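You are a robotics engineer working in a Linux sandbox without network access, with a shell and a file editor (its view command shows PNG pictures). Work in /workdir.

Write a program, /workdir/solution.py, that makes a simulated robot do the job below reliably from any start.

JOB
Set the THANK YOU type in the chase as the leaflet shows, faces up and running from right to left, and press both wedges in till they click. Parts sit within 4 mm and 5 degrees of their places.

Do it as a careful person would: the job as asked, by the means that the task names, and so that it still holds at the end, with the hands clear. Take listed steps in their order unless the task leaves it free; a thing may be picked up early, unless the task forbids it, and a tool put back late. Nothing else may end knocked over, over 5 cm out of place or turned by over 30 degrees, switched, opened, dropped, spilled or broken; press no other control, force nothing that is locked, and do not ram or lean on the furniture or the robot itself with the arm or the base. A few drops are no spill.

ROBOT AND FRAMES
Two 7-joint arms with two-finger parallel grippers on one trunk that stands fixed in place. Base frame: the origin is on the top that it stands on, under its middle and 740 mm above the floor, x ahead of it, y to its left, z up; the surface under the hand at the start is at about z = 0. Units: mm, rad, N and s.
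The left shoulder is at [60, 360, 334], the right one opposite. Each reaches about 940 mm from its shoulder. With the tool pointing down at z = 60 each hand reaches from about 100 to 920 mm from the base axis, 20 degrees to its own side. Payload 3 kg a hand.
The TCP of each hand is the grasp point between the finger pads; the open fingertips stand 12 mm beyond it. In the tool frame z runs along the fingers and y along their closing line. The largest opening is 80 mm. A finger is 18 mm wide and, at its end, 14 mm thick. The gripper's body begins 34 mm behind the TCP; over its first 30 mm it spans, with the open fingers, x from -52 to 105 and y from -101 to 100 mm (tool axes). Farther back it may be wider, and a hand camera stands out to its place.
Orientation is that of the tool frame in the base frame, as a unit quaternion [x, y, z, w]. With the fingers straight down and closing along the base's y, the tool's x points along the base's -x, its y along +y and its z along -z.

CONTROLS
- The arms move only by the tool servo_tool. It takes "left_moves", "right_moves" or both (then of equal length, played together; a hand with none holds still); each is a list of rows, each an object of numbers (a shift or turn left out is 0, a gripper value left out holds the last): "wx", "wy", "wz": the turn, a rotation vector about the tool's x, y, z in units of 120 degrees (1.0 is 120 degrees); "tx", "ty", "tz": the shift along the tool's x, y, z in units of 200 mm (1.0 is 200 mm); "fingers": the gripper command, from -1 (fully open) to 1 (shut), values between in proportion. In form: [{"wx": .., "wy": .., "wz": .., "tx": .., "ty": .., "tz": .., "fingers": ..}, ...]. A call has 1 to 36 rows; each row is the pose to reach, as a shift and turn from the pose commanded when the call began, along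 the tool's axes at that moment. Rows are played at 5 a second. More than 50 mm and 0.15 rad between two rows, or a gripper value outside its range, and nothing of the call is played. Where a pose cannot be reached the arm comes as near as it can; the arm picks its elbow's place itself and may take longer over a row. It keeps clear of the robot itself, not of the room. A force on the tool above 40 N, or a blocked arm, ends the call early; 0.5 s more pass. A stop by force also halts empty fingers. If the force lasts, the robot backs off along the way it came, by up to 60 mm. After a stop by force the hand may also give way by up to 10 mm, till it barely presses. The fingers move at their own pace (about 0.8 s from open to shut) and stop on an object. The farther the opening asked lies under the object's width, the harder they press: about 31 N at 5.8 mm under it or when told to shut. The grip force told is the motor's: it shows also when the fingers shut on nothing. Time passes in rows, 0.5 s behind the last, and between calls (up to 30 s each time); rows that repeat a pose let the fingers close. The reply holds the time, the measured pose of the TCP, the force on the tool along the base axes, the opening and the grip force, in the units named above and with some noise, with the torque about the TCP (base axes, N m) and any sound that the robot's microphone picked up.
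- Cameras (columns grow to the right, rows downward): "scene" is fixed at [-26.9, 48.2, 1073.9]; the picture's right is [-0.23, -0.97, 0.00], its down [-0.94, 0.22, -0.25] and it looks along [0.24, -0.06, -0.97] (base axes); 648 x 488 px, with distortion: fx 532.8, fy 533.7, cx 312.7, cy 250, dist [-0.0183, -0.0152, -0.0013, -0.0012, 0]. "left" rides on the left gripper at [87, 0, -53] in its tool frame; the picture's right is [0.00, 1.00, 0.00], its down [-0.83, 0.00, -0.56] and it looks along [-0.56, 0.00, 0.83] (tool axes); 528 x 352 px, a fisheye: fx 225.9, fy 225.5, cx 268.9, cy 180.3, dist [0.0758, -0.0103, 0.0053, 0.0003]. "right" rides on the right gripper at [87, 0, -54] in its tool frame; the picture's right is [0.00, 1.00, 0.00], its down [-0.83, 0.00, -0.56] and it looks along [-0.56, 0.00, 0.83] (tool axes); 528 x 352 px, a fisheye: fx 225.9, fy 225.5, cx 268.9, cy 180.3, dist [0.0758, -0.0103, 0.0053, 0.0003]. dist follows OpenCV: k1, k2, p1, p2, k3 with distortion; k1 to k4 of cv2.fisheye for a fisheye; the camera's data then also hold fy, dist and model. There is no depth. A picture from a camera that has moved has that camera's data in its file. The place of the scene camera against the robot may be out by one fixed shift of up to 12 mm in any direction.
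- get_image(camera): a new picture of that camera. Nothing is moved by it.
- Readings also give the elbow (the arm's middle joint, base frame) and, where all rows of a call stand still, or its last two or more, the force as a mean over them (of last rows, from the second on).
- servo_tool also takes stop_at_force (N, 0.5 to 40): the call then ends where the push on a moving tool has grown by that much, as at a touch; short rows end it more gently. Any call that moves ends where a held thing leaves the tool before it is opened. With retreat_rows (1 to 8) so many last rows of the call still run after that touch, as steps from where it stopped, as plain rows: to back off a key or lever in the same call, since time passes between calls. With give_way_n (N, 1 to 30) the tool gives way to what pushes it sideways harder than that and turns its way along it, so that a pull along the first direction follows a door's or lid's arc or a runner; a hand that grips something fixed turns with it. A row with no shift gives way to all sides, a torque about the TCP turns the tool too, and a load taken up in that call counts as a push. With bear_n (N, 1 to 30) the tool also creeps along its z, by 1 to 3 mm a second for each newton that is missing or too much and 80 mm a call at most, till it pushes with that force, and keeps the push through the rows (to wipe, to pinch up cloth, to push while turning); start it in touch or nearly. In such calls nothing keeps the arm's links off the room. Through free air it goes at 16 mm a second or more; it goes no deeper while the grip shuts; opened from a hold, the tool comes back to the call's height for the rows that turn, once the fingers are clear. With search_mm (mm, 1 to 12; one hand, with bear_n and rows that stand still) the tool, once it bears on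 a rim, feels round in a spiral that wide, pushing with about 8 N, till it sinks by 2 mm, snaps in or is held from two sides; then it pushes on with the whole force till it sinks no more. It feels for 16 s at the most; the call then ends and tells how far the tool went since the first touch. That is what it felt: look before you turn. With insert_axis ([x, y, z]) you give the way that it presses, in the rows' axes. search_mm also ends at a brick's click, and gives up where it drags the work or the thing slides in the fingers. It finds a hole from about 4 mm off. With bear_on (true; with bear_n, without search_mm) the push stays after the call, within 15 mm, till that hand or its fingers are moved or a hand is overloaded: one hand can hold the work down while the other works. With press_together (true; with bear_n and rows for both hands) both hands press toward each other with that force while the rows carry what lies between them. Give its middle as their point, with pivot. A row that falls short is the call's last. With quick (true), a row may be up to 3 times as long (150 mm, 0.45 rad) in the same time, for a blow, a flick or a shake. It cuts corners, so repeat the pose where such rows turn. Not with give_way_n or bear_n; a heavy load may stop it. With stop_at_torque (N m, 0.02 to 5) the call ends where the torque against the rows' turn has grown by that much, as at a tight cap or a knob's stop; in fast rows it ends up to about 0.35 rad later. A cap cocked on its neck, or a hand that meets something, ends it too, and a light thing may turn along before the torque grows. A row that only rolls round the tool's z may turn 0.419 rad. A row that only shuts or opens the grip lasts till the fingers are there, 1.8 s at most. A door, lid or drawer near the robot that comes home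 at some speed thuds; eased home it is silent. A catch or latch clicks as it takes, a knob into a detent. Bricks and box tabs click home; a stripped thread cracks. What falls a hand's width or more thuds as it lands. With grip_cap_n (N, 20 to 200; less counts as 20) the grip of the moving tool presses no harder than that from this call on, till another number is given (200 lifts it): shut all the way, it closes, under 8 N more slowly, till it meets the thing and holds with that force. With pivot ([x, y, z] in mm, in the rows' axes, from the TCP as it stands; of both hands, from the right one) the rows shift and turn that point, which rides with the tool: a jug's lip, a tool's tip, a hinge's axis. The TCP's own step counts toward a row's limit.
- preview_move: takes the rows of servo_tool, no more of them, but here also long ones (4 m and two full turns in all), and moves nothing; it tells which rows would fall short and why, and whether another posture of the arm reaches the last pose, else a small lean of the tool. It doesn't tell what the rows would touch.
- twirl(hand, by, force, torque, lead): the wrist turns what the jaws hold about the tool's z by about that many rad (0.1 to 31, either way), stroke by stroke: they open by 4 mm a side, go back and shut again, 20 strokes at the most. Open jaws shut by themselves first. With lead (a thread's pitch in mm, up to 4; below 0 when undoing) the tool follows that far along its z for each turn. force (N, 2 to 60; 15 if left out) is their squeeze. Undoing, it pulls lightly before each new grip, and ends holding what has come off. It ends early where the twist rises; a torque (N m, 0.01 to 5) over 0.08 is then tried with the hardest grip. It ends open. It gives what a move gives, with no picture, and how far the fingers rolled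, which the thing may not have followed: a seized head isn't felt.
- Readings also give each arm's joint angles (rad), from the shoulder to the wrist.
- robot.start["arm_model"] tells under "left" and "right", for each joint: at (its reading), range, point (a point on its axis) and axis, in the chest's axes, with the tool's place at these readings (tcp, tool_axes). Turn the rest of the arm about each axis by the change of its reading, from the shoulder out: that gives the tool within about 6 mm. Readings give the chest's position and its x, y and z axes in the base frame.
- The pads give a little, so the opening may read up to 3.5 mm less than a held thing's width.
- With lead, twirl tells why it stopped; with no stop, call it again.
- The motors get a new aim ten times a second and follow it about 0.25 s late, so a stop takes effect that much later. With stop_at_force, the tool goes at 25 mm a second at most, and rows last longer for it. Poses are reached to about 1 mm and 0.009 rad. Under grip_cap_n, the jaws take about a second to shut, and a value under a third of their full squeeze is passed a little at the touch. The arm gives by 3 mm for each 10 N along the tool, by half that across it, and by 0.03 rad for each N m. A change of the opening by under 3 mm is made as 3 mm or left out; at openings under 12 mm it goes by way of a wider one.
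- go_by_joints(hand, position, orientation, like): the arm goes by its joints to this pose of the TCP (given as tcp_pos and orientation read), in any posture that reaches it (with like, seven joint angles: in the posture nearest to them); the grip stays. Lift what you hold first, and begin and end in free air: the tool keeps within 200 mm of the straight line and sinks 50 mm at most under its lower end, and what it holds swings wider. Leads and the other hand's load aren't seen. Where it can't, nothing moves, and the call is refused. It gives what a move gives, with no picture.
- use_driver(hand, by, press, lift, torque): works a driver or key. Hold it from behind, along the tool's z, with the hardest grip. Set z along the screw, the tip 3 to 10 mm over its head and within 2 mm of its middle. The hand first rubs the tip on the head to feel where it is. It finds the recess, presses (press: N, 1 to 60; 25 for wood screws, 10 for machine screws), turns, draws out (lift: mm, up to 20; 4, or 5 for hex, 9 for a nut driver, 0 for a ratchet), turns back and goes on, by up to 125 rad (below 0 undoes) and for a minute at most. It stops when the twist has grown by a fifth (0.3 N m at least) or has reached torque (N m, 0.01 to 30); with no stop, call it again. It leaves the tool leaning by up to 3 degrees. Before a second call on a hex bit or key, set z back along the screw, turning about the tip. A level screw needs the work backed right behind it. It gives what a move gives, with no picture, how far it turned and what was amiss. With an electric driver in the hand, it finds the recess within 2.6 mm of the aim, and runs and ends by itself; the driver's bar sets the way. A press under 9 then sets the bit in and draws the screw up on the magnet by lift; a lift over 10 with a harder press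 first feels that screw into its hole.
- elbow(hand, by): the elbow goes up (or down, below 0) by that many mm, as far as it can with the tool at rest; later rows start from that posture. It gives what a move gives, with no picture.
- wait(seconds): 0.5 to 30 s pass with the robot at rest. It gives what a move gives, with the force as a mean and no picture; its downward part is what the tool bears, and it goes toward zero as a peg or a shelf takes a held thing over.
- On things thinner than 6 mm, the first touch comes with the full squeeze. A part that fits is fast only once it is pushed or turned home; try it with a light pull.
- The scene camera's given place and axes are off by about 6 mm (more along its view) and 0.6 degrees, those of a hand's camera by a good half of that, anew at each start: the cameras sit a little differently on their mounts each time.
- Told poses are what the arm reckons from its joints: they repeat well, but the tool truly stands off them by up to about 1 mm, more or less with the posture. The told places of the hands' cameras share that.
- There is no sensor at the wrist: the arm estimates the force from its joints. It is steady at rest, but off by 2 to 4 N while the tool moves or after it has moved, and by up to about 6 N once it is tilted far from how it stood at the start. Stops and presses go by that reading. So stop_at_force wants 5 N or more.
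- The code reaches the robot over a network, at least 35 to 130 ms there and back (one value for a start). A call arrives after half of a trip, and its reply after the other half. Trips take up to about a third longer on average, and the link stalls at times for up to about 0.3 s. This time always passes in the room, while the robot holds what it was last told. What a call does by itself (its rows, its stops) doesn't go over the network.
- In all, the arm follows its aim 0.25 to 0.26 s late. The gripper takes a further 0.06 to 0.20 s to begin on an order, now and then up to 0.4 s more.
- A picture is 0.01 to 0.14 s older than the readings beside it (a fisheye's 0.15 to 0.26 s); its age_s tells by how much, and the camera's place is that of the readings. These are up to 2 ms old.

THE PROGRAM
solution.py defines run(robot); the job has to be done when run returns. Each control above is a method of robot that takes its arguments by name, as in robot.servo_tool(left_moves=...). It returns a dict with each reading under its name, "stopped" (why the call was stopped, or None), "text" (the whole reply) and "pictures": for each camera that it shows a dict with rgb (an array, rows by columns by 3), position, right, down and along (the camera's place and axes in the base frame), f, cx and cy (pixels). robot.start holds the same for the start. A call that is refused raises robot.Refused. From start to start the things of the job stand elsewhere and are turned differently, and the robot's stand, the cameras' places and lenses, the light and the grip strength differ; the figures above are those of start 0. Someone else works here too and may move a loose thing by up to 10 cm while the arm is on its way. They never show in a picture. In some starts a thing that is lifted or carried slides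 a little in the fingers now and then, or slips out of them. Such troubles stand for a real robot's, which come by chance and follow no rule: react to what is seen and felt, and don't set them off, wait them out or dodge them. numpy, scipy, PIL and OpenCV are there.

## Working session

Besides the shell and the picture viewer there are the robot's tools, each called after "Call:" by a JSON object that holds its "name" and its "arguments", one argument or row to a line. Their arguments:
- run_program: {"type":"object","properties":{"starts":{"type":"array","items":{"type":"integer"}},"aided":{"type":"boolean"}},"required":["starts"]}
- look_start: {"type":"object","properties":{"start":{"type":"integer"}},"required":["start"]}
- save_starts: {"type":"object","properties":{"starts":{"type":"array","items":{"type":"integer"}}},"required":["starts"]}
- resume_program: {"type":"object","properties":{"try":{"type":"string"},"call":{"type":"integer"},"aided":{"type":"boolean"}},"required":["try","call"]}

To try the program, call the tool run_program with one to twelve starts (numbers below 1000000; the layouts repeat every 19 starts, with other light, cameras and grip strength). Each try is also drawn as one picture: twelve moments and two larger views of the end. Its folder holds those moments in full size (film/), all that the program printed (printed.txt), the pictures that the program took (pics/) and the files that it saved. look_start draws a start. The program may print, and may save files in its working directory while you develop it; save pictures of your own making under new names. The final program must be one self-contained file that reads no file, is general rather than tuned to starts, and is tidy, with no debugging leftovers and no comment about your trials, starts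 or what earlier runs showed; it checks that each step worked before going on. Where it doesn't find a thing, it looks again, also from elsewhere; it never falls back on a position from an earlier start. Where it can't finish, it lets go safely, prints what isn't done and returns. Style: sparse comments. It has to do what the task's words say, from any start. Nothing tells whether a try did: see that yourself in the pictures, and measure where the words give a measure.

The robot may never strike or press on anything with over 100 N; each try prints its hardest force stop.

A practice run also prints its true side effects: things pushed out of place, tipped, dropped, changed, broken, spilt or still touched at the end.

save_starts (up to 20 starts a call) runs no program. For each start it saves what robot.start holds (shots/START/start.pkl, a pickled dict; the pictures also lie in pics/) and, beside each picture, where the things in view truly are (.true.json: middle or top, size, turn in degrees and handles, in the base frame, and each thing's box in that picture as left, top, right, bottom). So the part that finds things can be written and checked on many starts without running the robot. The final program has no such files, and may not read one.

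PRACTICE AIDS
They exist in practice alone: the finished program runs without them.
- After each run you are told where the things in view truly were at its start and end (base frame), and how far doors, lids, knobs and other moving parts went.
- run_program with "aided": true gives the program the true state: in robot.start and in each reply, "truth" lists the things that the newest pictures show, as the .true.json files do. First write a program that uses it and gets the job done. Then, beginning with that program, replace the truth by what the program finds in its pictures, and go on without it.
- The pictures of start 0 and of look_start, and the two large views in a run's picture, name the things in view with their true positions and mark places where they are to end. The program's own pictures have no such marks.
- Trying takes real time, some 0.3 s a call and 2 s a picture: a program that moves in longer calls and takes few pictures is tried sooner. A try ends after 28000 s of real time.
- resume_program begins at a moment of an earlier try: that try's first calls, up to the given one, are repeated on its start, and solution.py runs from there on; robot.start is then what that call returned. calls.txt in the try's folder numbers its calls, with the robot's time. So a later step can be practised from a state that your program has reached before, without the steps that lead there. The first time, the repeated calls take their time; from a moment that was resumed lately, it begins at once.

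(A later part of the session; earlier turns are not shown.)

View /workdir/runs/002_start1/pics/000_scene.png

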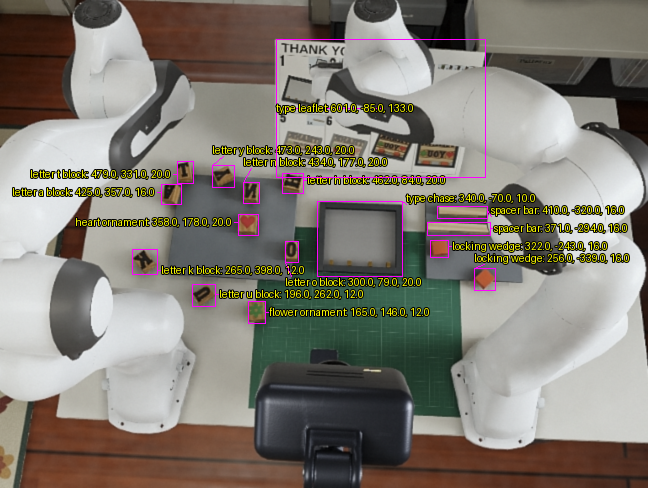

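View /workdir/runs/002_start1/pics/000_right.png

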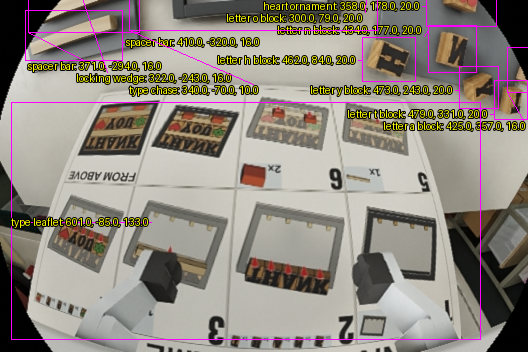

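```bash
cd /workdir; cat > tr.py <<'E'
import json,pickle,numpy as np
def truth(s):
    d={}
    for c in ['scene','left','right']:
        for t in json.load(open(f'shots/{s}/pics/000_{c}.true.json'))['things']:
            d[(t['name'],tuple(t['centre']))]=t
    return sorted(d.values(),key=lambda t:t['name'])
if __name__=='__main__':
  for s in range(19):
    st=pickle.load(open(f'shots/{s}/start.pkl','rb'))
    print('--',s,st['left_tcp_pos'],st['right_tcp_pos'],st['pictures']['scene']['position'],st['pictures']['scene']['f'],st['chest position'])
    for t in truth(s): print('  ',t['name'][:14].ljust(14),[int(x) for x in t['centre']],[int(x) for x in t['size']],int(t['yaw']),t['tilt'],t['foot_top_z'],{k:v for k,v in t.items() if k not in('name','centre','size','yaw','tilt','foot_top_z','box')} or '')
E
python3 tr.py
python3 -c "
from PIL import Image
import pickle
for k in range(0,19,6):
    im=Image.new('RGB',(648*3,488*2))
    for i in range(6):
        if k+i<19:
            a=pickle.load(open(f'shots/{k+i}/start.pkl','rb'))['pictures']['scene']['rgb']
            im.paste(Image.fromarray(a),((i%3)*648,(i//3)*488))
    im.save(f'pics/sc{k}.png')
"
```

```text
-- 0 [533.1, 308.3, 330.6] [565.2, -167.5, 260.6] [ -26.9   48.2 1073.9] 532.8 [0.1, 0.1, 333.9]
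   flower ornamen [174, 134, 12] [35, 40, 23] 60 0 [0.0, 23.0] 
   heart ornament [368, 172, 20] [38, 40, 23] -92 0 [8.0, 31.0] 
   letter a block [468, 343, 18] [31, 40, 23] -20 17 [0.0, 36.0] 
   letter h block [290, 108, 20] [34, 40, 23] -92 0 [8.0, 31.0] 
   letter k block [295, 306, 20] [32, 40, 23] -92 0 [8.0, 31.0] 
   letter n block [443, 170, 20] [30, 40, 23] -92 0 [8.0, 31.0] 
   letter o block [473, 96, 20] [26, 40, 23] 30 0 [8.0, 31.0] 
   letter t block [369, 238, 20] [28, 40, 23] -92 0 [8.0, 31.0] 
   letter u block [191, 258, 12] [27, 40, 23] -37 0 [0.0, 23.0] 
   letter y block [478, 260, 20] [29, 40, 23] -17 0 [8.0, 31.0] 
   locking wedge  [296, -363, 16] [30, 16, 34] 15 90 [8.0, 24.0] 
   locking wedge  [308, -399, 16] [30, 16, 34] -163 90 [8.0, 24.0] 
   spacer bar     [359, -284, 16] [155, 18, 15] 18 0 [8.0, 23.0] 
   spacer bar     [253, -394, 16] [155, 18, 15] -94 0 [8.0, 23.0] 
   type chase     [340, -70, 10] [185, 162, 19] -90 0 [0.0, 19.0] 
   type leaflet   [611, -92, 133] [420, 193, 265] -89 0 [0.0, 265.0] 
-- 1 [461.7, 351.6, 303.8] [538.7, -55.4, 241.3] [-162.4    8.  1368.1] 659.0 [-0.0, 0.1, 334.0]
   flower ornamen [165, 146, 12] [35, 40, 23] 96 0 [0.0, 23.0] 
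   heart ornament [358, 178, 20] [38, 40, 23] -91 0 [8.0, 31.0] 
   letter a block [425, 357, 16] [31, 40, 23] 80 17 [0.0, 33.0] 
   letter h block [462, 84, 20] [34, 40, 23] -11 0 [8.0, 31.0] 
   letter k block [265, 398, 12] [32, 40, 23] -47 0 [0.0, 23.0] 
   letter n block [434, 177, 20] [30, 40, 23] -91 0 [8.0, 31.0] 
   letter o block [300, 79, 20] [26, 40, 23] 91 0 [8.0, 31.0] 
   letter t block [479, 331, 20] [28, 40, 23] -76 0 [8.0, 31.0] 
   letter u block [196, 262, 12] [27, 40, 23] 38 0 [0.0, 23.0] 
   letter y block [473, 243, 20] [29, 40, 23] 28 0 [8.0, 31.0] 
   locking wedge  [322, -243, 16] [30, 16, 34] -171 90 [8.0, 24.0] 
   locking wedge  [256, -339, 16] [30, 16, 34] -136 90 [8.0, 24.0] 
   spacer bar     [410, -320, 16] [155, 18, 15] -90 0 [8.0, 23.0] 
   spacer bar     [371, -294, 16] [155, 18, 15] -90 0 [8.0, 23.0] 
   type chase     [340, -70, 10] [185, 162, 19] -90 0 [0.0, 19.0] 
   type leaflet   [601, -85, 133] [420, 193, 265] -92 0 [0.0, 265.0] 
-- 2 [529.9, 411.7, 263.5] [527.0, -33.1, 247.8] [-89.4   3.3 876.8] 317.3 [-0.2, 0.1, 333.9]
   flower ornamen [274, 178, 20] [35, 40, 23] -90 0 [8.0, 31.0] 
   heart ornament [485, 292, 16] [38, 40, 23] 171 14 [0.0, 33.0] 
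   letter a block [418, 361, 16] [31, 40, 23] 58 13 [0.0, 33.0] 
   letter h block [274, 112, 20] [34, 40, 23] -90 0 [8.0, 31.0] 
   letter k block [190, 172, 12] [32, 40, 23] 79 0 [0.0, 23.0] 
   letter n block [434, 187, 20] [30, 40, 23] 76 0 [8.0, 31.0] 
   letter o block [417, 102, 20] [26, 40, 23] -107 0 [8.0, 31.0] 
   letter t block [350, 244, 20] [28, 40, 23] -90 0 [8.0, 31.0] 
   letter u block [184, 267, 12] [27, 40, 23] -5 0 [0.0, 23.0] 
   letter y block [428, 275, 20] [29, 40, 23] -17 0 [8.0, 31.0] 
   locking wedge  [299, -230, 16] [30, 16, 34] 154 90 [8.0, 24.0] 
   locking wedge  [239, -295, 12] [30, 16, 34] 77 74 [-2.0, 25.0] 
   spacer bar     [422, -315, 16] [155, 18, 15] -100 0 [8.0, 23.0] 
   spacer bar     [345, -383, 16] [155, 18, 15] -111 0 [8.0, 23.0] 
   type chase     [340, -70, 10] [185, 162, 19] -90 0 [0.0, 19.0] 
   type leaflet   [613, -150, 133] [420, 193, 265] -90 0 [0.0, 265.0] 
-- 3 [602.8, 294.0, 242.4] [532.4, -182.7, 345.7] [ -13.2  -30.3 1091. ] 565.6 [-0.1, -0.2, 334.2]
   flower ornamen [180, 138, 12] [35, 40, 23] -100 0 [0.0, 23.0] 
   heart ornament [350, 128, 20] [38, 40, 23] -90 0 [8.0, 31.0] 
   letter a block [455, 291, 20] [31, 40, 23] 131 0 [8.0, 31.0] 
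   letter h block [274, 62, 20] [34, 40, 23] -90 0 [8.0, 31.0] 
   letter k block [274, 260, 20] [32, 40, 23] -90 0 [8.0, 31.0] 
   letter n block [434, 120, 20] [30, 40, 23] -179 0 [8.0, 31.0] 
   letter o block [350, 62, 20] [26, 40, 23] -90 0 [8.0, 31.0] 
   letter t block [350, 194, 20] [28, 40, 23] -90 0 [8.0, 31.0] 
   letter u block [178, 200, 12] [27, 40, 23] -51 0 [0.0, 23.0] 
   letter y block [415, 209, 20] [29, 40, 23] -122 0 [8.0, 31.0] 
   locking wedge  [276, -255, 13] [30, 16, 34] 74 85 [-1.0, 27.0] 
   locking wedge  [237, -379, 12] [30, 16, 34] 135 78 [-2.0, 25.0] 
   spacer bar     [374, -411, 16] [155, 18, 15] 65 0 [8.0, 23.0] 
   spacer bar     [288, -427, 16] [155, 18, 15] -90 0 [8.0, 23.0] 
   type board     [350, 160, 4] [270, 240, 8] -90 0 [0.0, 8.0] 
   type leaflet   [599, -98, 133] [420, 193, 265] -90 0 [0.0, 265.0] 
-- 4 [429.9, 402.0, 343.7] [556.7, -59.7, 301.9] [  12.3   18.8 1093.4] 584.2 [0.3, -0.1, 334.0]
   flower ornamen [274, 178, 20] [35, 40, 23] -90 0 [8.0, 31.0] 
   heart ornament [350, 178, 20] [38, 40, 23] -90 0 [8.0, 31.0] 
   letter a block [467, 355, 17] [31, 40, 23] 138 15 [0.0, 35.0] 
   letter h block [448, 111, 20] [34, 40, 23] -151 0 [8.0, 31.0] 
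   letter k block [174, 123, 12] [32, 40, 23] 62 0 [0.0, 23.0] 
   letter n block [426, 178, 20] [30, 40, 23] -90 0 [8.0, 31.0] 
   letter o block [350, 112, 20] [26, 40, 23] -90 0 [8.0, 31.0] 
   letter t block [350, 244, 20] [28, 40, 23] -90 0 [8.0, 31.0] 
   letter u block [174, 208, 12] [27, 40, 23] 92 0 [0.0, 23.0] 
   letter y block [441, 255, 20] [29, 40, 23] -169 0 [8.0, 31.0] 
   locking wedge  [275, -224, 16] [30, 16, 34] 59 90 [8.0, 24.0] 
   locking wedge  [259, -310, 16] [30, 16, 34] -156 90 [8.0, 24.0] 
   spacer bar     [425, -333, 16] [155, 18, 15] -101 0 [8.0, 23.0] 
   spacer bar     [350, -383, 16] [155, 18, 15] -98 0 [8.0, 23.0] 
   type chase     [340, -70, 10] [185, 162, 19] -90 0 [0.0, 19.0] 
   type leaflet   [591, -157, 133] [420, 193, 265] -88 0 [0.0, 265.0] 
-- 5 [582.0, 296.8, 282.1] [543.4, -172.1, 339.4] [  46.1  224.4 1051.8] 491.5 [0.1, 0.1, 333.8]
   flower ornamen [274, 128, 20] [35, 40, 23] -90 0 [8.0, 31.0] 
   heart ornament [350, 128, 20] [38, 40, 23] -90 0 [8.0, 31.0] 
   letter a block [426, 260, 20] [31, 40, 23] -90 0 [8.0, 31.0] 
   letter h block [274, 62, 20] [34, 40, 23] -90 0 [8.0, 31.0] 
   letter k block [177, 229, 12] [32, 40, 23] 105 0 [0.0, 23.0] 
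   letter n block [428, 88, 20] [30, 40, 23] 162 0 [8.0, 31.0] 
   letter o block [478, 12, 15] [26, 40, 23] 137 20 [0.0, 30.0] 
   letter t block [459, 319, 12] [28, 40, 23] -118 0 [0.0, 23.0] 
   letter u block [145, 76, 12] [27, 40, 23] -55 0 [0.0, 23.0] 
   letter y block [451, 190, 20] [29, 40, 23] 83 0 [8.0, 31.0] 
   locking wedge  [275, -279, 16] [30, 16, 34] -162 90 [8.0, 24.0] 
   locking wedge  [278, -389, 16] [30, 16, 34] -59 90 [8.0, 24.0] 
   spacer bar     [398, -355, 16] [155, 18, 15] -83 0 [8.0, 23.0] 
   spacer bar     [343, -362, 16] [155, 18, 15] -83 0 [8.0, 23.0] 
   type board     [350, 160, 4] [270, 240, 8] -90 0 [0.0, 8.0] 
   type leaflet   [614, -130, 133] [420, 193, 265] -90 0 [0.0, 265.0] 
-- 6 [556.5, 376.5, 242.2] [537.8, -91.4, 251.9] [ 65.2 686.3 712.4] 598.4 [-0.1, 0.0, 334.1]
   flower ornamen [186, 195, 12] [35, 40, 23] 167 0 [0.0, 23.0] 
   heart ornament [354, 170, 20] [38, 40, 23] -92 0 [8.0, 31.0] 
   letter a block [462, 295, 20] [31, 40, 23] -178 0 [8.0, 31.0] 
   letter h block [276, 107, 20] [34, 40, 23] -92 0 [8.0, 31.0] 
   letter k block [196, 305, 12] [32, 40, 23] 16 0 [0.0, 23.0] 
   letter n block [430, 168, 20] [30, 40, 23] -92 0 [8.0, 31.0] 
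   letter o block [422, 109, 20] [26, 40, 23] 46 0 [8.0, 31.0] 
   letter t block [356, 236, 20] [28, 40, 23] -92 0 [8.0, 31.0] 
   letter u block [280, 239, 20] [27, 40, 23] -92 0 [8.0, 31.0] 
   letter y block [470, 255, 20] [29, 40, 23] 94 0 [8.0, 31.0] 
   locking wedge  [241, -232, 12] [30, 16, 34] -5 90 [0.0, 24.0] 
   locking wedge  [262, -335, 16] [30, 16, 34] 18 90 [8.0, 24.0] 
   spacer bar     [417, -194, 9] [155, 18, 15] 177 90 [0.0, 18.0] 
   spacer bar     [351, -331, 16] [155, 18, 15] 100 0 [8.0, 23.0] 
   type chase     [340, -70, 10] [185, 162, 19] -90 0 [0.0, 19.0] 
   type leaflet   [613, -151, 133] [420, 193, 265] -91 0 [0.0, 265.0] 
-- 7 [476.2, 371.7, 340.3] [555.7, -70.8, 337.1] [   3.3   68.2 1076.1] 550.9 [0.2, 0.1, 334.1]
   flower ornamen [274, 178, 20] [35, 40, 23] -90 0 [8.0, 31.0] 
   heart ornament [415, 192, 20] [38, 40, 23] 84 0 [8.0, 31.0] 
   letter a block [426, 310, 20] [31, 40, 23] -90 0 [8.0, 31.0] 
   letter h block [274, 112, 20] [34, 40, 23] -90 0 [8.0, 31.0] 
   letter k block [270, 397, 12] [32, 40, 23] -113 0 [0.0, 23.0] 
   letter n block [481, 186, 17] [30, 40, 23] 85 17 [0.0, 34.0] 
   letter o block [350, 112, 20] [26, 40, 23] -90 0 [8.0, 31.0] 
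   letter t block [467, 249, 20] [28, 40, 23] -159 0 [8.0, 31.0] 
   letter u block [185, 158, 12] [27, 40, 23] -34 0 [0.0, 23.0] 
   letter y block [486, 354, 16] [29, 40, 23] 104 13 [0.0, 32.0] 
   locking wedge  [297, -239, 16] [30, 16, 34] -168 90 [8.0, 24.0] 
   locking wedge  [317, -353, 16] [30, 16, 34] 76 90 [8.0, 24.0] 
   spacer bar     [436, -281, 16] [155, 18, 15] -131 0 [8.0, 23.0] 
   spacer bar     [368, -417, 16] [155, 18, 15] 162 0 [8.0, 23.0] 
   type board     [350, 210, 4] [270, 240, 8] -90 0 [0.0, 8.0] 
   type leaflet   [610, -70, 133] [420, 193, 265] -90 0 [0.0, 265.0] 
-- 8 [640.0, 158.2, 282.6] [552.1, -316.7, 272.8] [ -59.1  -34.3 1029.8] 495.4 [0.0, 0.0, 334.0]
   flower ornamen [274, 78, 20] [35, 40, 23] -90 0 [8.0, 31.0] 
   furniture boar [350, -420, 4] [210, 190, 8] -90 0 [0.0, 8.0] 
   heart ornament [350, 78, 20] [38, 40, 23] -90 0 [8.0, 31.0] 
   letter a block [486, 114, 16] [31, 40, 23] -142 12 [0.0, 33.0] 
   letter h block [274, 12, 20] [34, 40, 23] -90 0 [8.0, 31.0] 
   letter k block [186, 231, 12] [32, 40, 23] 169 0 [0.0, 23.0] 
   letter n block [450, 49, 20] [30, 40, 23] -109 0 [8.0, 31.0] 
   letter o block [465, -36, 17] [26, 40, 23] -26 15 [0.0, 35.0] 
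   letter t block [405, 149, 20] [28, 40, 23] -174 0 [8.0, 31.0] 
   letter u block [181, 99, 12] [27, 40, 23] 35 0 [0.0, 23.0] 
   letter y block [464, 253, 18] [29, 40, 23] 125 18 [0.0, 36.0] 
   locking wedge  [292, -330, 16] [30, 16, 34] 47 90 [8.0, 24.0] 
   locking wedge  [295, -465, 25] [30, 16, 34] -90 0 [8.0, 42.0] 
   spacer bar     [255, -530, 14] [155, 18, 15] 10 19 [0.0, 29.0] 
   spacer bar     [382, -400, 16] [155, 18, 15] -127 0 [8.0, 23.0] 
   type leaflet   [602, -184, 133] [420, 193, 265] -91 0 [0.0, 265.0] 
-- 9 [558.0, 374.4, 259.4] [589.3, -202.1, 295.8] [ 116.6 -925.4  496.4] 578.3 [0.1, 0.1, 334.0]
   flower ornamen [178, 173, 12] [35, 40, 23] -53 0 [0.0, 23.0] 
   heart ornament [355, 122, 20] [38, 40, 23] -87 0 [8.0, 31.0] 
   letter a block [416, 324, 12] [31, 40, 23] -118 0 [0.0, 23.0] 
   letter h block [283, 52, 20] [34, 40, 23] -87 0 [8.0, 31.0] 
   letter k block [273, 250, 20] [32, 40, 23] -87 0 [8.0, 31.0] 
   letter n block [451, 159, 20] [30, 40, 23] -121 0 [8.0, 31.0] 
   letter o block [460, 14, 17] [26, 40, 23] 36 16 [0.0, 35.0] 
   letter t block [352, 188, 20] [28, 40, 23] -87 0 [8.0, 31.0] 
   letter u block [294, 358, 12] [27, 40, 23] -127 0 [0.0, 23.0] 
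   letter y block [412, 260, 20] [29, 40, 23] -66 0 [8.0, 31.0] 
   locking wedge  [256, -363, 16] [30, 16, 34] 112 90 [8.0, 24.0] 
   locking wedge  [296, -489, 12] [30, 16, 34] 177 73 [-2.0, 25.0] 
   spacer bar     [441, -318, 15] [155, 18, 15] 81 16 [0.0, 31.0] 
   spacer bar     [353, -361, 16] [155, 18, 15] -84 0 [8.0, 23.0] 
   type chase     [340, -120, 10] [185, 162, 19] -90 0 [0.0, 19.0] 
   type leaflet   [616, -110, 133] [420, 193, 265] -90 0 [0.0, 265.0] 
-- 10 [564.3, 229.3, 309.8] [638.9, -173.6, 318.7] [  49.6  -57.5 1043. ] 521.7 [-0.2, -0.0, 333.9]
   flower ornamen [191, 209, 12] [35, 40, 23] 14 0 [0.0, 23.0] 
   heart ornament [350, 128, 20] [38, 40, 23] -90 0 [8.0, 31.0] 
   letter a block [460, 249, 20] [31, 40, 23] 13 0 [8.0, 31.0] 
   letter h block [417, 46, 20] [34, 40, 23] -45 0 [8.0, 31.0] 
   letter k block [194, 342, 12] [32, 40, 23] 68 0 [0.0, 23.0] 
   letter n block [426, 128, 20] [30, 40, 23] -90 0 [8.0, 31.0] 
   letter o block [350, 62, 20] [26, 40, 23] -90 0 [8.0, 31.0] 
   letter t block [488, 181, 15] [28, 40, 23] 14 21 [0.0, 31.0] 
   letter u block [168, 86, 12] [27, 40, 23] -162 0 [0.0, 23.0] 
   letter y block [426, 194, 20] [29, 40, 23] -90 0 [8.0, 31.0] 
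   locking wedge  [247, -257, 12] [30, 16, 34] 125 90 [0.0, 24.0] 
   locking wedge  [272, -392, 16] [30, 16, 34] -177 90 [8.0, 24.0] 
   spacer bar     [436, -373, 14] [155, 18, 15] 77 10 [0.0, 28.0] 
   spacer bar     [334, -366, 16] [155, 18, 15] -79 0 [8.0, 23.0] 
   type board     [350, 160, 4] [270, 240, 8] -90 0 [0.0, 8.0] 
   type leaflet   [591, -210, 133] [420, 193, 265] -87 0 [0.0, 265.0] 
-- 11 [436.5, 513.8, 347.4] [484.7, 11.0, 263.8] [ -69.9   47.3 1091.5] 619.9 [0.1, 0.0, 334.1]
   flower ornamen [182, 465, 12] [35, 40, 23] 62 0 [0.0, 23.0] 
   heart ornament [350, 278, 20] [38, 40, 23] -90 0 [8.0, 31.0] 
   letter a block [426, 410, 20] [31, 40, 23] -90 0 [8.0, 31.0] 
   letter h block [390, 166, 18] [34, 40, 23] -67 17 [0.0, 35.0] 
   letter k block [184, 378, 12] [32, 40, 23] 19 0 [0.0, 23.0] 
   letter n block [475, 304, 19] [30, 40, 23] -72 20 [0.0, 38.0] 
   letter o block [458, 208, 20] [26, 40, 23] 95 0 [8.0, 31.0] 
   letter t block [484, 373, 16] [28, 40, 23] -177 21 [0.0, 31.0] 
   letter u block [180, 284, 12] [27, 40, 23] -104 0 [0.0, 23.0] 
   letter y block [359, 465, 15] [29, 40, 23] 109 19 [0.0, 31.0] 
   locking wedge  [246, -111, 13] [30, 16, 34] 156 83 [-1.0, 27.0] 
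   locking wedge  [297, -287, 16] [30, 16, 34] -29 90 [8.0, 24.0] 
   spacer bar     [453, -285, 13] [155, 18, 15] -83 17 [0.0, 26.0] 
   spacer bar     [365, -295, 16] [155, 18, 15] -86 0 [8.0, 23.0] 
   type chase     [340, 30, 10] [185, 162, 19] -90 0 [0.0, 19.0] 
   type leaflet   [610, 30, 133] [420, 193, 265] -90 0 [0.0, 265.0] 
-- 12 [635.9, 277.8, 275.6] [548.7, -329.0, 304.5] [ -43.9  -34.  1075.5] 549.8 [0.2, 0.1, 334.0]
   flower ornamen [171, 110, 12] [35, 40, 23] -111 0 [0.0, 23.0] 
   furniture boar [350, -414, 4] [210, 190, 8] -90 0 [0.0, 8.0] 
   heart ornament [350, 78, 20] [38, 40, 23] -90 0 [8.0, 31.0] 
   letter a block [485, 227, 16] [31, 40, 23] 144 13 [0.0, 33.0] 
   letter h block [440, -4, 20] [34, 40, 23] -145 0 [8.0, 31.0] 
   letter k block [172, 187, 12] [32, 40, 23] 66 0 [0.0, 23.0] 
   letter n block [426, 78, 20] [30, 40, 23] -90 0 [8.0, 31.0] 
   letter o block [350, 12, 20] [26, 40, 23] -90 0 [8.0, 31.0] 
   letter t block [483, 54, 16] [28, 40, 23] 179 21 [0.0, 31.0] 
   letter u block [274, 144, 20] [27, 40, 23] -90 0 [8.0, 31.0] 
   letter y block [405, 204, 20] [29, 40, 23] -7 0 [8.0, 31.0] 
   locking wedge  [260, -354, 16] [30, 16, 34] 43 90 [8.0, 24.0] 
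   locking wedge  [281, -428, 16] [30, 16, 34] 175 90 [8.0, 24.0] 
   spacer bar     [395, -522, 15] [155, 18, 15] -80 6 [0.0, 31.0] 
   spacer bar     [470, -460, 9] [155, 18, 15] 86 90 [0.0, 18.0] 
   type leaflet   [607, -183, 133] [420, 193, 265] -90 0 [0.0, 265.0] 
-- 13 [441.9, 432.1, 347.7] [600.9, -75.9, 315.8] [ 67.8 776.4 656.8] 546.6 [-0.1, 0.0, 333.9]
   flower ornamen [171, 291, 12] [35, 40, 23] -2 0 [0.0, 23.0] 
   heart ornament [345, 240, 20] [38, 40, 23] -90 0 [8.0, 31.0] 
   letter a block [424, 402, 20] [31, 40, 23] -17 0 [8.0, 31.0] 
   letter h block [418, 158, 20] [34, 40, 23] -107 0 [8.0, 31.0] 
   letter k block [174, 395, 12] [32, 40, 23] 165 0 [0.0, 23.0] 
   letter n block [485, 295, 16] [30, 40, 23] 99 13 [0.0, 32.0] 
   letter o block [344, 174, 20] [26, 40, 23] -90 0 [8.0, 31.0] 
   letter t block [448, 242, 20] [28, 40, 23] -142 0 [8.0, 31.0] 
   letter u block [170, 191, 12] [27, 40, 23] 111 0 [0.0, 23.0] 
   letter y block [421, 306, 20] [29, 40, 23] -90 0 [8.0, 31.0] 
   locking wedge  [261, -195, 16] [30, 16, 34] 1 90 [8.0, 24.0] 
   locking wedge  [241, -264, 12] [30, 16, 34] 7 88 [0.0, 25.0] 
   spacer bar     [406, -356, 16] [155, 18, 15] -65 0 [8.0, 23.0] 
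   spacer bar     [270, -384, 14] [155, 18, 15] 20 11 [0.0, 28.0] 
   type board     [345, 272, 4] [270, 240, 8] -90 0 [0.0, 8.0] 
   type leaflet   [611, -92, 133] [420, 193, 265] -91 0 [0.0, 265.0] 
-- 14 [601.5, 269.9, 304.9] [453.5, -172.3, 250.8] [-91.9 -24.5 878.3] 329.1 [0.0, 0.0, 334.1]
   flower ornamen [133, 183, 12] [35, 40, 23] 85 0 [0.0, 23.0] 
   heart ornament [300, 78, 20] [38, 40, 23] -90 0 [8.0, 31.0] 
   letter a block [369, 232, 20] [31, 40, 23] 58 0 [8.0, 31.0] 
   letter h block [224, 12, 20] [34, 40, 23] -90 0 [8.0, 31.0] 
   letter k block [131, 122, 12] [32, 40, 23] -94 0 [0.0, 23.0] 
   letter n block [434, 195, 16] [30, 40, 23] -170 17 [0.0, 32.0] 
   letter o block [417, 23, 20] [26, 40, 23] -52 0 [8.0, 31.0] 
   letter t block [300, 144, 20] [28, 40, 23] -90 0 [8.0, 31.0] 
   letter u block [126, 24, 12] [27, 40, 23] -144 0 [0.0, 23.0] 
   letter y block [396, 129, 20] [29, 40, 23] -86 0 [8.0, 31.0] 
   locking wedge  [223, -355, 16] [30, 16, 34] 56 90 [8.0, 24.0] 
   locking wedge  [190, -410, 12] [30, 16, 34] -53 95 [0.0, 25.0] 
   spacer bar     [327, -527, 15] [155, 18, 15] -64 6 [0.0, 31.0] 
   spacer bar     [244, -502, 16] [155, 18, 15] -96 0 [8.0, 23.0] 
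   type chase     [290, -170, 10] [185, 162, 19] -90 0 [0.0, 19.0] 
   type leaflet   [560, -170, 133] [420, 193, 265] -90 0 [0.0, 265.0] 
-- 15 [544.9, 393.6, 244.2] [552.8, -91.0, 341.4] [ -93.5   76.9 1065.3] 604.4 [0.0, -0.1, 334.0]
   flower ornamen [274, 178, 20] [35, 40, 23] -90 0 [8.0, 31.0] 
   heart ornament [437, 256, 20] [38, 40, 23] 110 0 [8.0, 31.0] 
   letter a block [457, 318, 20] [31, 40, 23] 92 0 [8.0, 31.0] 
   letter h block [274, 112, 20] [34, 40, 23] -90 0 [8.0, 31.0] 
   letter k block [274, 310, 20] [32, 40, 23] -90 0 [8.0, 31.0] 
   letter n block [426, 178, 20] [30, 40, 23] -90 0 [8.0, 31.0] 
   letter o block [469, 51, 13] [26, 40, 23] -94 90 [0.0, 26.0] 
   letter t block [350, 244, 20] [28, 40, 23] -90 0 [8.0, 31.0] 
   letter u block [197, 243, 12] [27, 40, 23] 159 0 [0.0, 23.0] 
   letter y block [486, 164, 15] [29, 40, 23] 176 18 [0.0, 31.0] 
   locking wedge  [244, -229, 13] [30, 16, 34] 150 81 [-1.0, 27.0] 
   locking wedge  [258, -403, 16] [30, 16, 34] 25 90 [8.0, 24.0] 
   spacer bar     [452, -380, 14] [155, 18, 15] 119 9 [0.0, 29.0] 
   spacer bar     [408, -230, 16] [155, 18, 15] 25 0 [8.0, 23.0] 
   type board     [350, 210, 4] [270, 240, 8] -90 0 [0.0, 8.0] 
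   type leaflet   [618, -41, 133] [420, 193, 265] -90 0 [0.0, 265.0] 
-- 16 [585.2, 258.9, 320.2] [548.5, -232.4, 324.3] [  20.3  -79.  1102.7] 584.6 [0.0, 0.1, 334.0]
   flower ornamen [175, 156, 12] [35, 40, 23] -110 0 [0.0, 23.0] 
   heart ornament [350, 78, 20] [38, 40, 23] -90 0 [8.0, 31.0] 
   letter a block [451, 228, 20] [31, 40, 23] 80 0 [8.0, 31.0] 
   letter h block [274, 12, 20] [34, 40, 23] -90 0 [8.0, 31.0] 
   letter k block [274, 210, 20] [32, 40, 23] -90 0 [8.0, 31.0] 
   letter n block [486, 152, 16] [30, 40, 23] -102 13 [0.0, 33.0] 
   letter o block [419, -20, 20] [26, 40, 23] 60 0 [8.0, 31.0] 
   letter t block [456, 70, 20] [28, 40, 23] -112 0 [8.0, 31.0] 
   letter u block [221, 277, 12] [27, 40, 23] 85 0 [0.0, 23.0] 
   letter y block [418, 124, 20] [29, 40, 23] -93 0 [8.0, 31.0] 
   locking wedge  [292, -319, 16] [30, 16, 34] 87 90 [8.0, 24.0] 
   locking wedge  [261, -431, 16] [30, 16, 34] -94 90 [8.0, 24.0] 
   spacer bar     [418, -455, 16] [155, 18, 15] -68 0 [8.0, 23.0] 
   spacer bar     [280, -529, 15] [155, 18, 15] 151 10 [0.0, 29.0] 
   type chase     [340, -170, 10] [185, 162, 19] -90 0 [0.0, 19.0] 
   type leaflet   [591, -184, 133] [420, 193, 265] -90 0 [0.0, 265.0] 
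-- 17 [504.2, 411.0, 321.0] [564.9, -83.7, 335.0] [  54.4   42.3 1093.1] 573.2 [-0.1, 0.1, 334.1]
   flower ornamen [277, 196, 20] [35, 40, 23] -91 0 [8.0, 31.0] 
   heart ornament [353, 195, 20] [38, 40, 23] -91 0 [8.0, 31.0] 
   letter a block [455, 351, 20] [31, 40, 23] -139 0 [8.0, 31.0] 
   letter h block [476, 122, 19] [34, 40, 23] 22 21 [0.0, 38.0] 
   letter k block [174, 275, 12] [32, 40, 23] 119 0 [0.0, 23.0] 
   letter n block [464, 211, 20] [30, 40, 23] -93 0 [8.0, 31.0] 
   letter o block [410, 72, 16] [26, 40, 23] 20 14 [0.0, 32.0] 
   letter t block [354, 261, 20] [28, 40, 23] -91 0 [8.0, 31.0] 
   letter u block [182, 183, 12] [27, 40, 23] -116 0 [0.0, 23.0] 
   letter y block [449, 266, 20] [29, 40, 23] -39 0 [8.0, 31.0] 
   locking wedge  [280, -227, 16] [30, 16, 34] 68 90 [8.0, 24.0] 
   locking wedge  [297, -278, 16] [30, 16, 34] -152 90 [8.0, 24.0] 
   spacer bar     [406, -289, 16] [155, 18, 15] -99 0 [8.0, 23.0] 
   spacer bar     [355, -320, 16] [155, 18, 15] -90 0 [8.0, 23.0] 
   type board     [353, 227, 4] [270, 240, 8] -91 0 [0.0, 8.0] 
   type leaflet   [610, -70, 133] [420, 193, 265] -90 0 [0.0, 265.0] 
-- 18 [591.3, 242.0, 265.8] [543.3, -274.1, 314.8] [-95.6 -31.2 877.5] 321.6 [-0.1, -0.1, 333.9]
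   flower ornamen [224, 128, 20] [35, 40, 23] -90 0 [8.0, 31.0] 
   heart ornament [300, 128, 20] [38, 40, 23] -90 0 [8.0, 31.0] 
   letter a block [431, 241, 17] [31, 40, 23] -66 15 [0.0, 35.0] 
   letter h block [224, 62, 20] [34, 40, 23] -90 0 [8.0, 31.0] 
   letter k block [134, 256, 12] [32, 40, 23] 70 0 [0.0, 23.0] 
   letter n block [401, 93, 20] [30, 40, 23] 113 0 [8.0, 31.0] 
   letter o block [340, 13, 17] [26, 40, 23] 8 15 [0.0, 34.0] 
   letter t block [376, 170, 20] [28, 40, 23] -163 0 [8.0, 31.0] 
   letter u block [224, 194, 20] [27, 40, 23] -90 0 [8.0, 31.0] 
   letter y block [436, 166, 16] [29, 40, 23] 126 13 [0.0, 33.0] 
   locking wedge  [262, -423, 16] [30, 16, 34] -1 90 [8.0, 24.0] 
   locking wedge  [228, -467, 16] [30, 16, 34] 151 90 [8.0, 24.0] 
   spacer bar     [211, -336, 16] [155, 18, 15] 80 0 [8.0, 23.0] 
   spacer bar     [365, -337, 16] [155, 18, 15] 52 0 [8.0, 23.0] 
   type board     [300, 160, 4] [270, 240, 8] -90 0 [0.0, 8.0] 
   type leaflet   [561, -165, 133] [420, 193, 265] -91 0 [0.0, 265.0] 
```

View /workdir/pics/sc0.png

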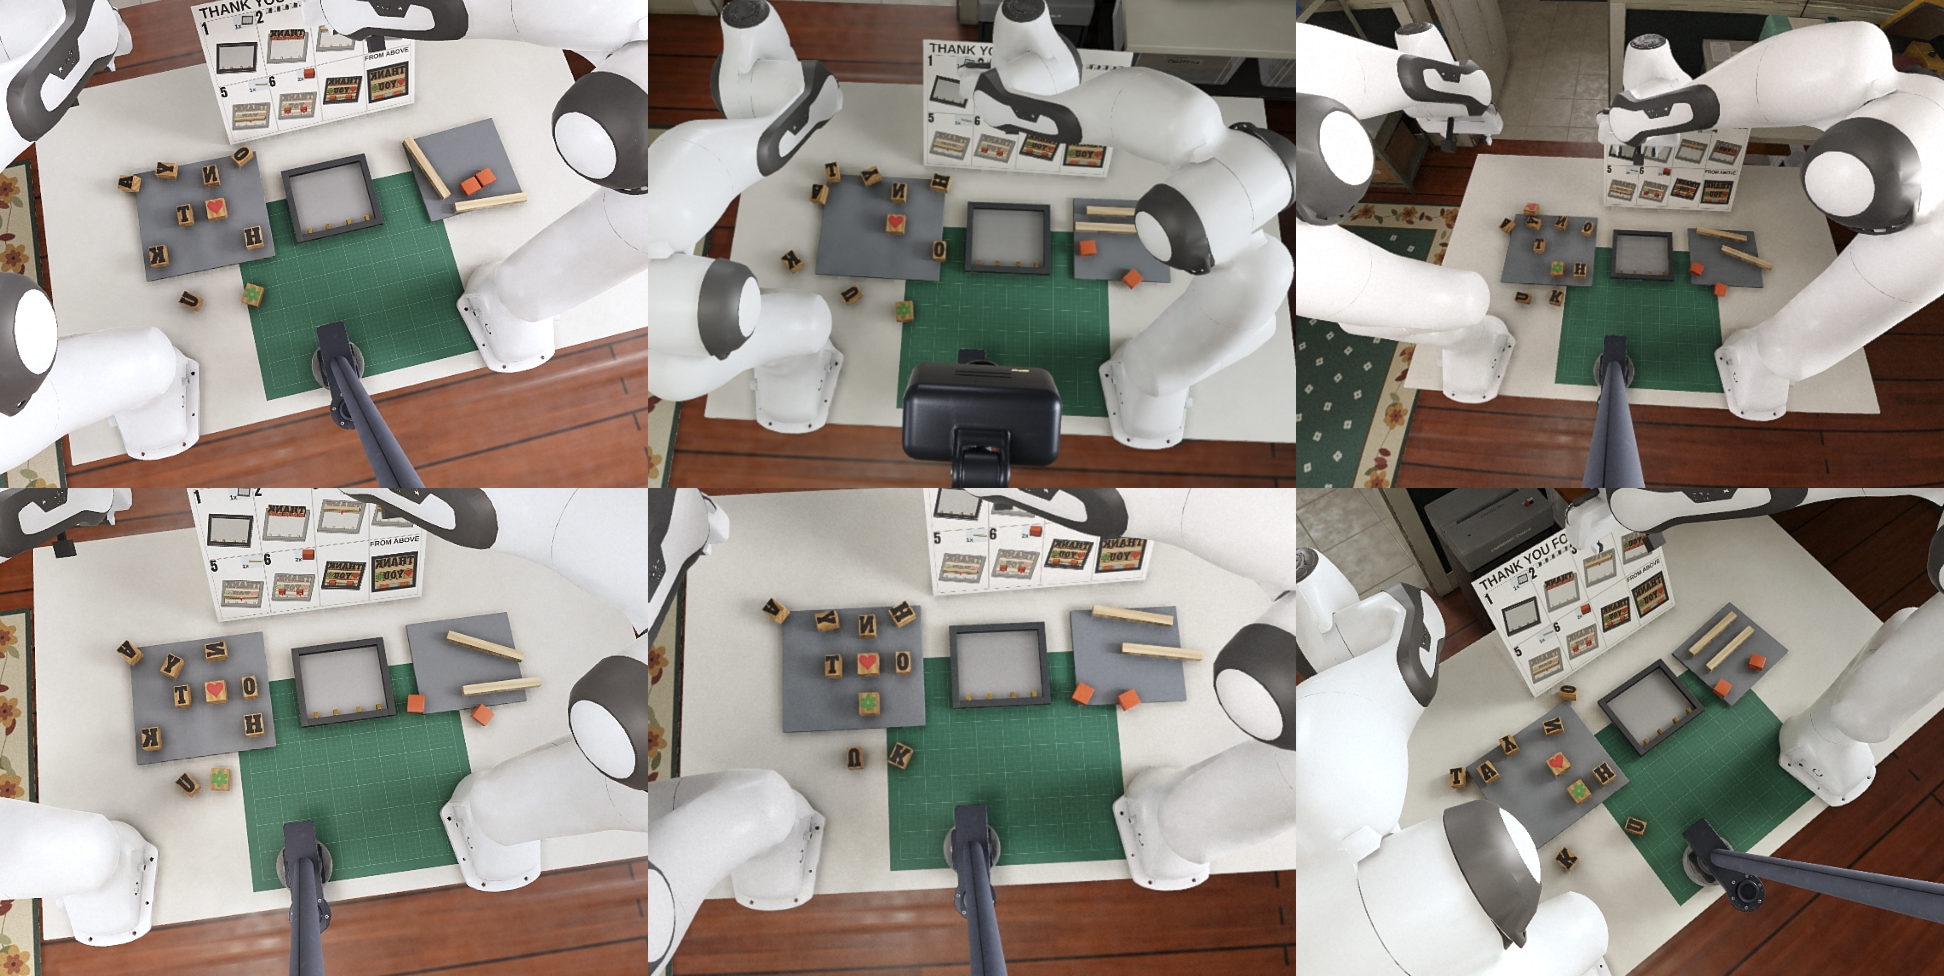

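View /workdir/pics/sc6.png

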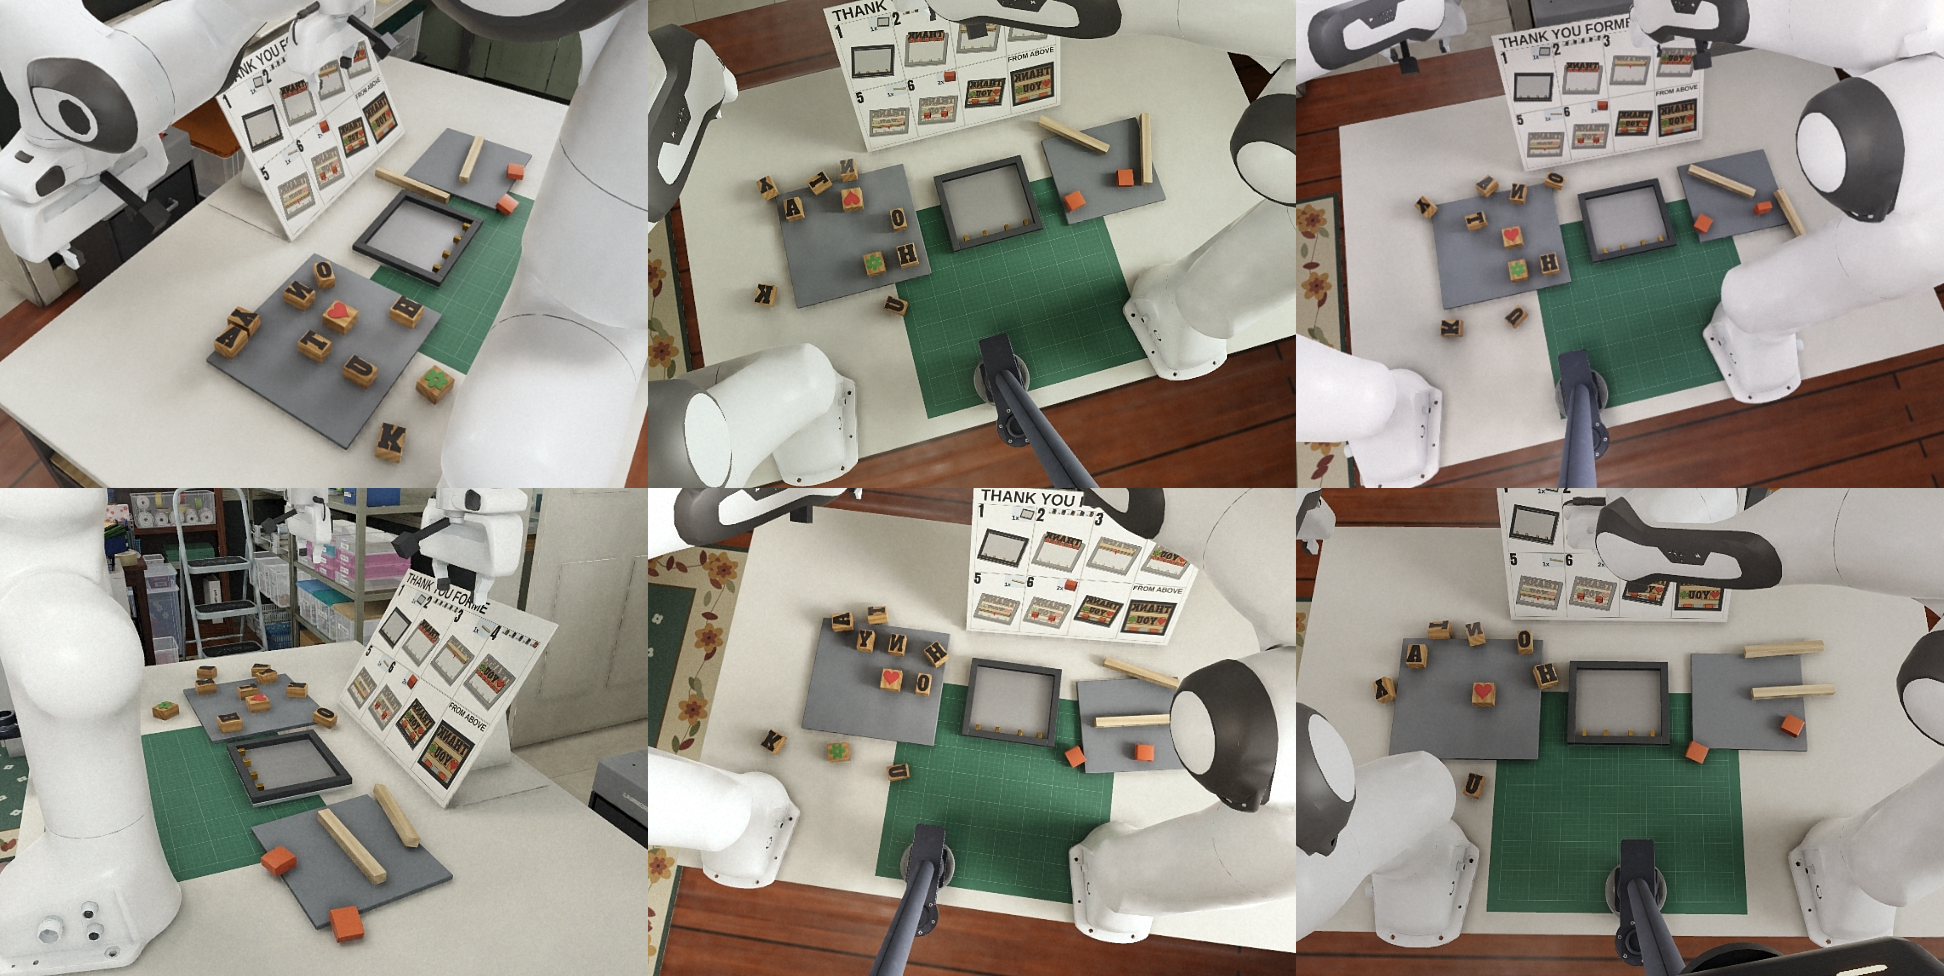

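View /workdir/pics/sc12.png

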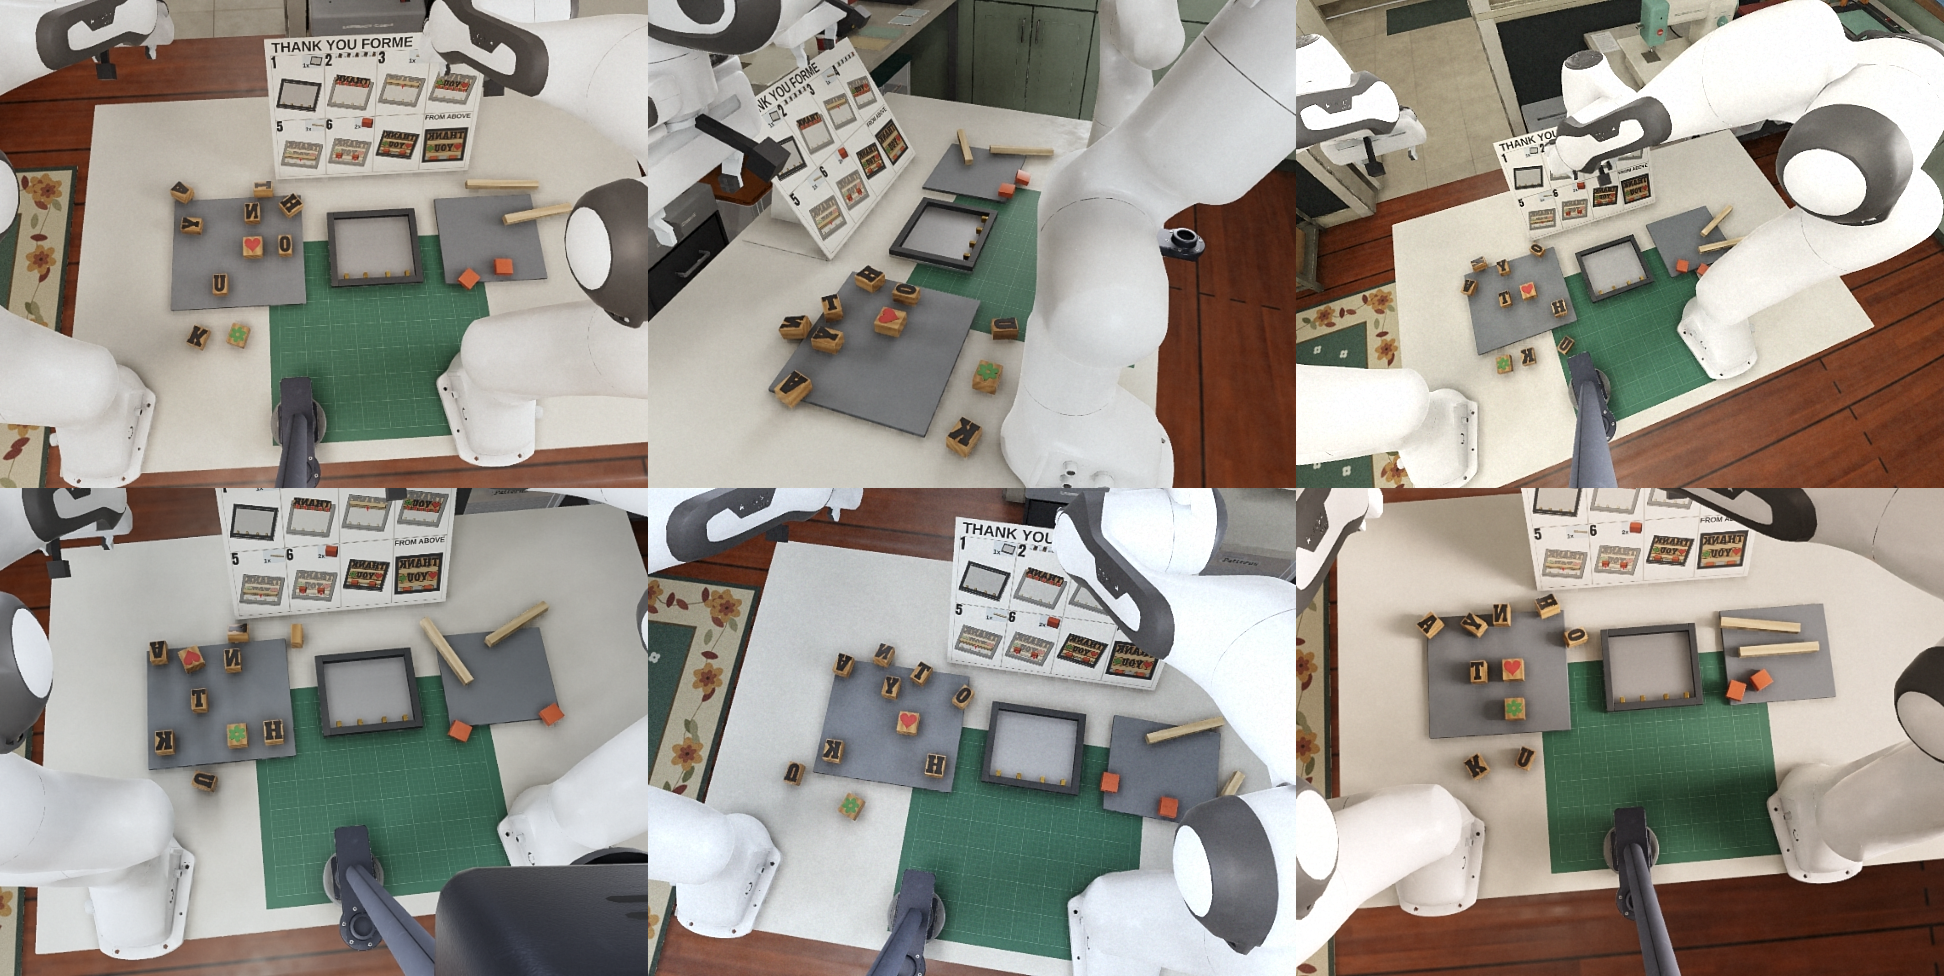

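```bash
mkdir -p /workdir/dev && cd /workdir && cat > dev/base0.py <<'E'
import numpy as np, pickle
from scipy.spatial.transform import Rotation as Rot

def down(yaw=0.0):
    return Rot.from_euler('z', yaw, degrees=True).as_matrix() @ np.diag([-1.0, 1, -1])

class Arm:
    def __init__(s, robot, side):
        s.r, s.side = robot, side
        s.take(robot.start)
    def take(s, rep):
        s.rep = rep
        s.p = np.array(rep[s.side + '_tcp_pos'], float)
        s.R = Rot.from_quat(rep[s.side + '_orientation']).as_matrix()
    def move(s, p, R=None, fingers=None, step=40, astep=0.13, hold=0, **kw):
        R = s.R if R is None else R
        d = s.R.T @ (np.array(p, float) - s.p)
        w = Rot.from_matrix(s.R.T @ R).as_rotvec()
        n = int(max(1, np.ceil(np.linalg.norm(d) / step), np.ceil(np.linalg.norm(w) / astep)))
        n = min(n, 36 - hold)
        rows = []
        for i in list(range(1, n + 1)) + [n] * hold:
            a = i / n
            row = dict(zip(('tx', 'ty', 'tz'), map(float, d * a / 200)))
            row.update(zip(('wx', 'wy', 'wz'), map(float, w * a / np.radians(120))))
            if fingers is not None: row['fingers'] = fingers
            rows.append(row)
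        rep = s.r.servo_tool(**{s.side + '_moves': rows}, **kw)
        s.take(rep)
        return rep
E
cat dev/base0.py > solution.py; cat >> solution.py <<'E'

def run(robot):
    L, R = Arm(robot, 'left'), Arm(robot, 'right')
    log = []
    def snap(side, tag):
        rep = robot.get_image(camera=side)
        log.append((tag, side, rep))
        print(tag, rep[side + '_tcp_pos'], rep[side+'_orientation'], rep[side+'_joint angles'])
    print(robot.start.get('truth'))
    rep = R.move([400, -167, 300]); print(rep['text']); print(rep.keys())
    tilt = Rot.from_euler('y', -28, degrees=True).as_matrix() @ down()
    for z, x in ((190, 545), (75, 485)):
        for y in (-250, -145, -40, 65):
            R.move([x - 10, y, z + 15], tilt)
            snap('right', f'leaf{z}_{y}')
    R.move([380, -70, 200], down())
    snap('right', 'chase')
    R.move([340, -70, 80], down())
    snap('right', 'chase')
    R.move([300, -70, 60], down())
    snap('right', 'chase')
    R.move([300, -70, 60], down(-90))
    snap('right', 'chase')
    R.move([280, -70, 60], down(-170))
    snap('right', 'chase')
    R.move([280, -200, 100], down(-90))
    R.move([300, -380, 70], down(0))
    snap('right', 'wedge')
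    R.move([300, -380, 70], down(-90))
    snap('right', 'wedge')
    L.move([400, 200, 150])
    snap('left', 'blocks')
    L.move([400, 200, 70])
    snap('left', 'blocks')
    L.move([320, 108, 70])
    snap('left', 'blocks')
    pickle.dump(log, open('log.pkl', 'wb'))
E
```

```text
(no output)
```

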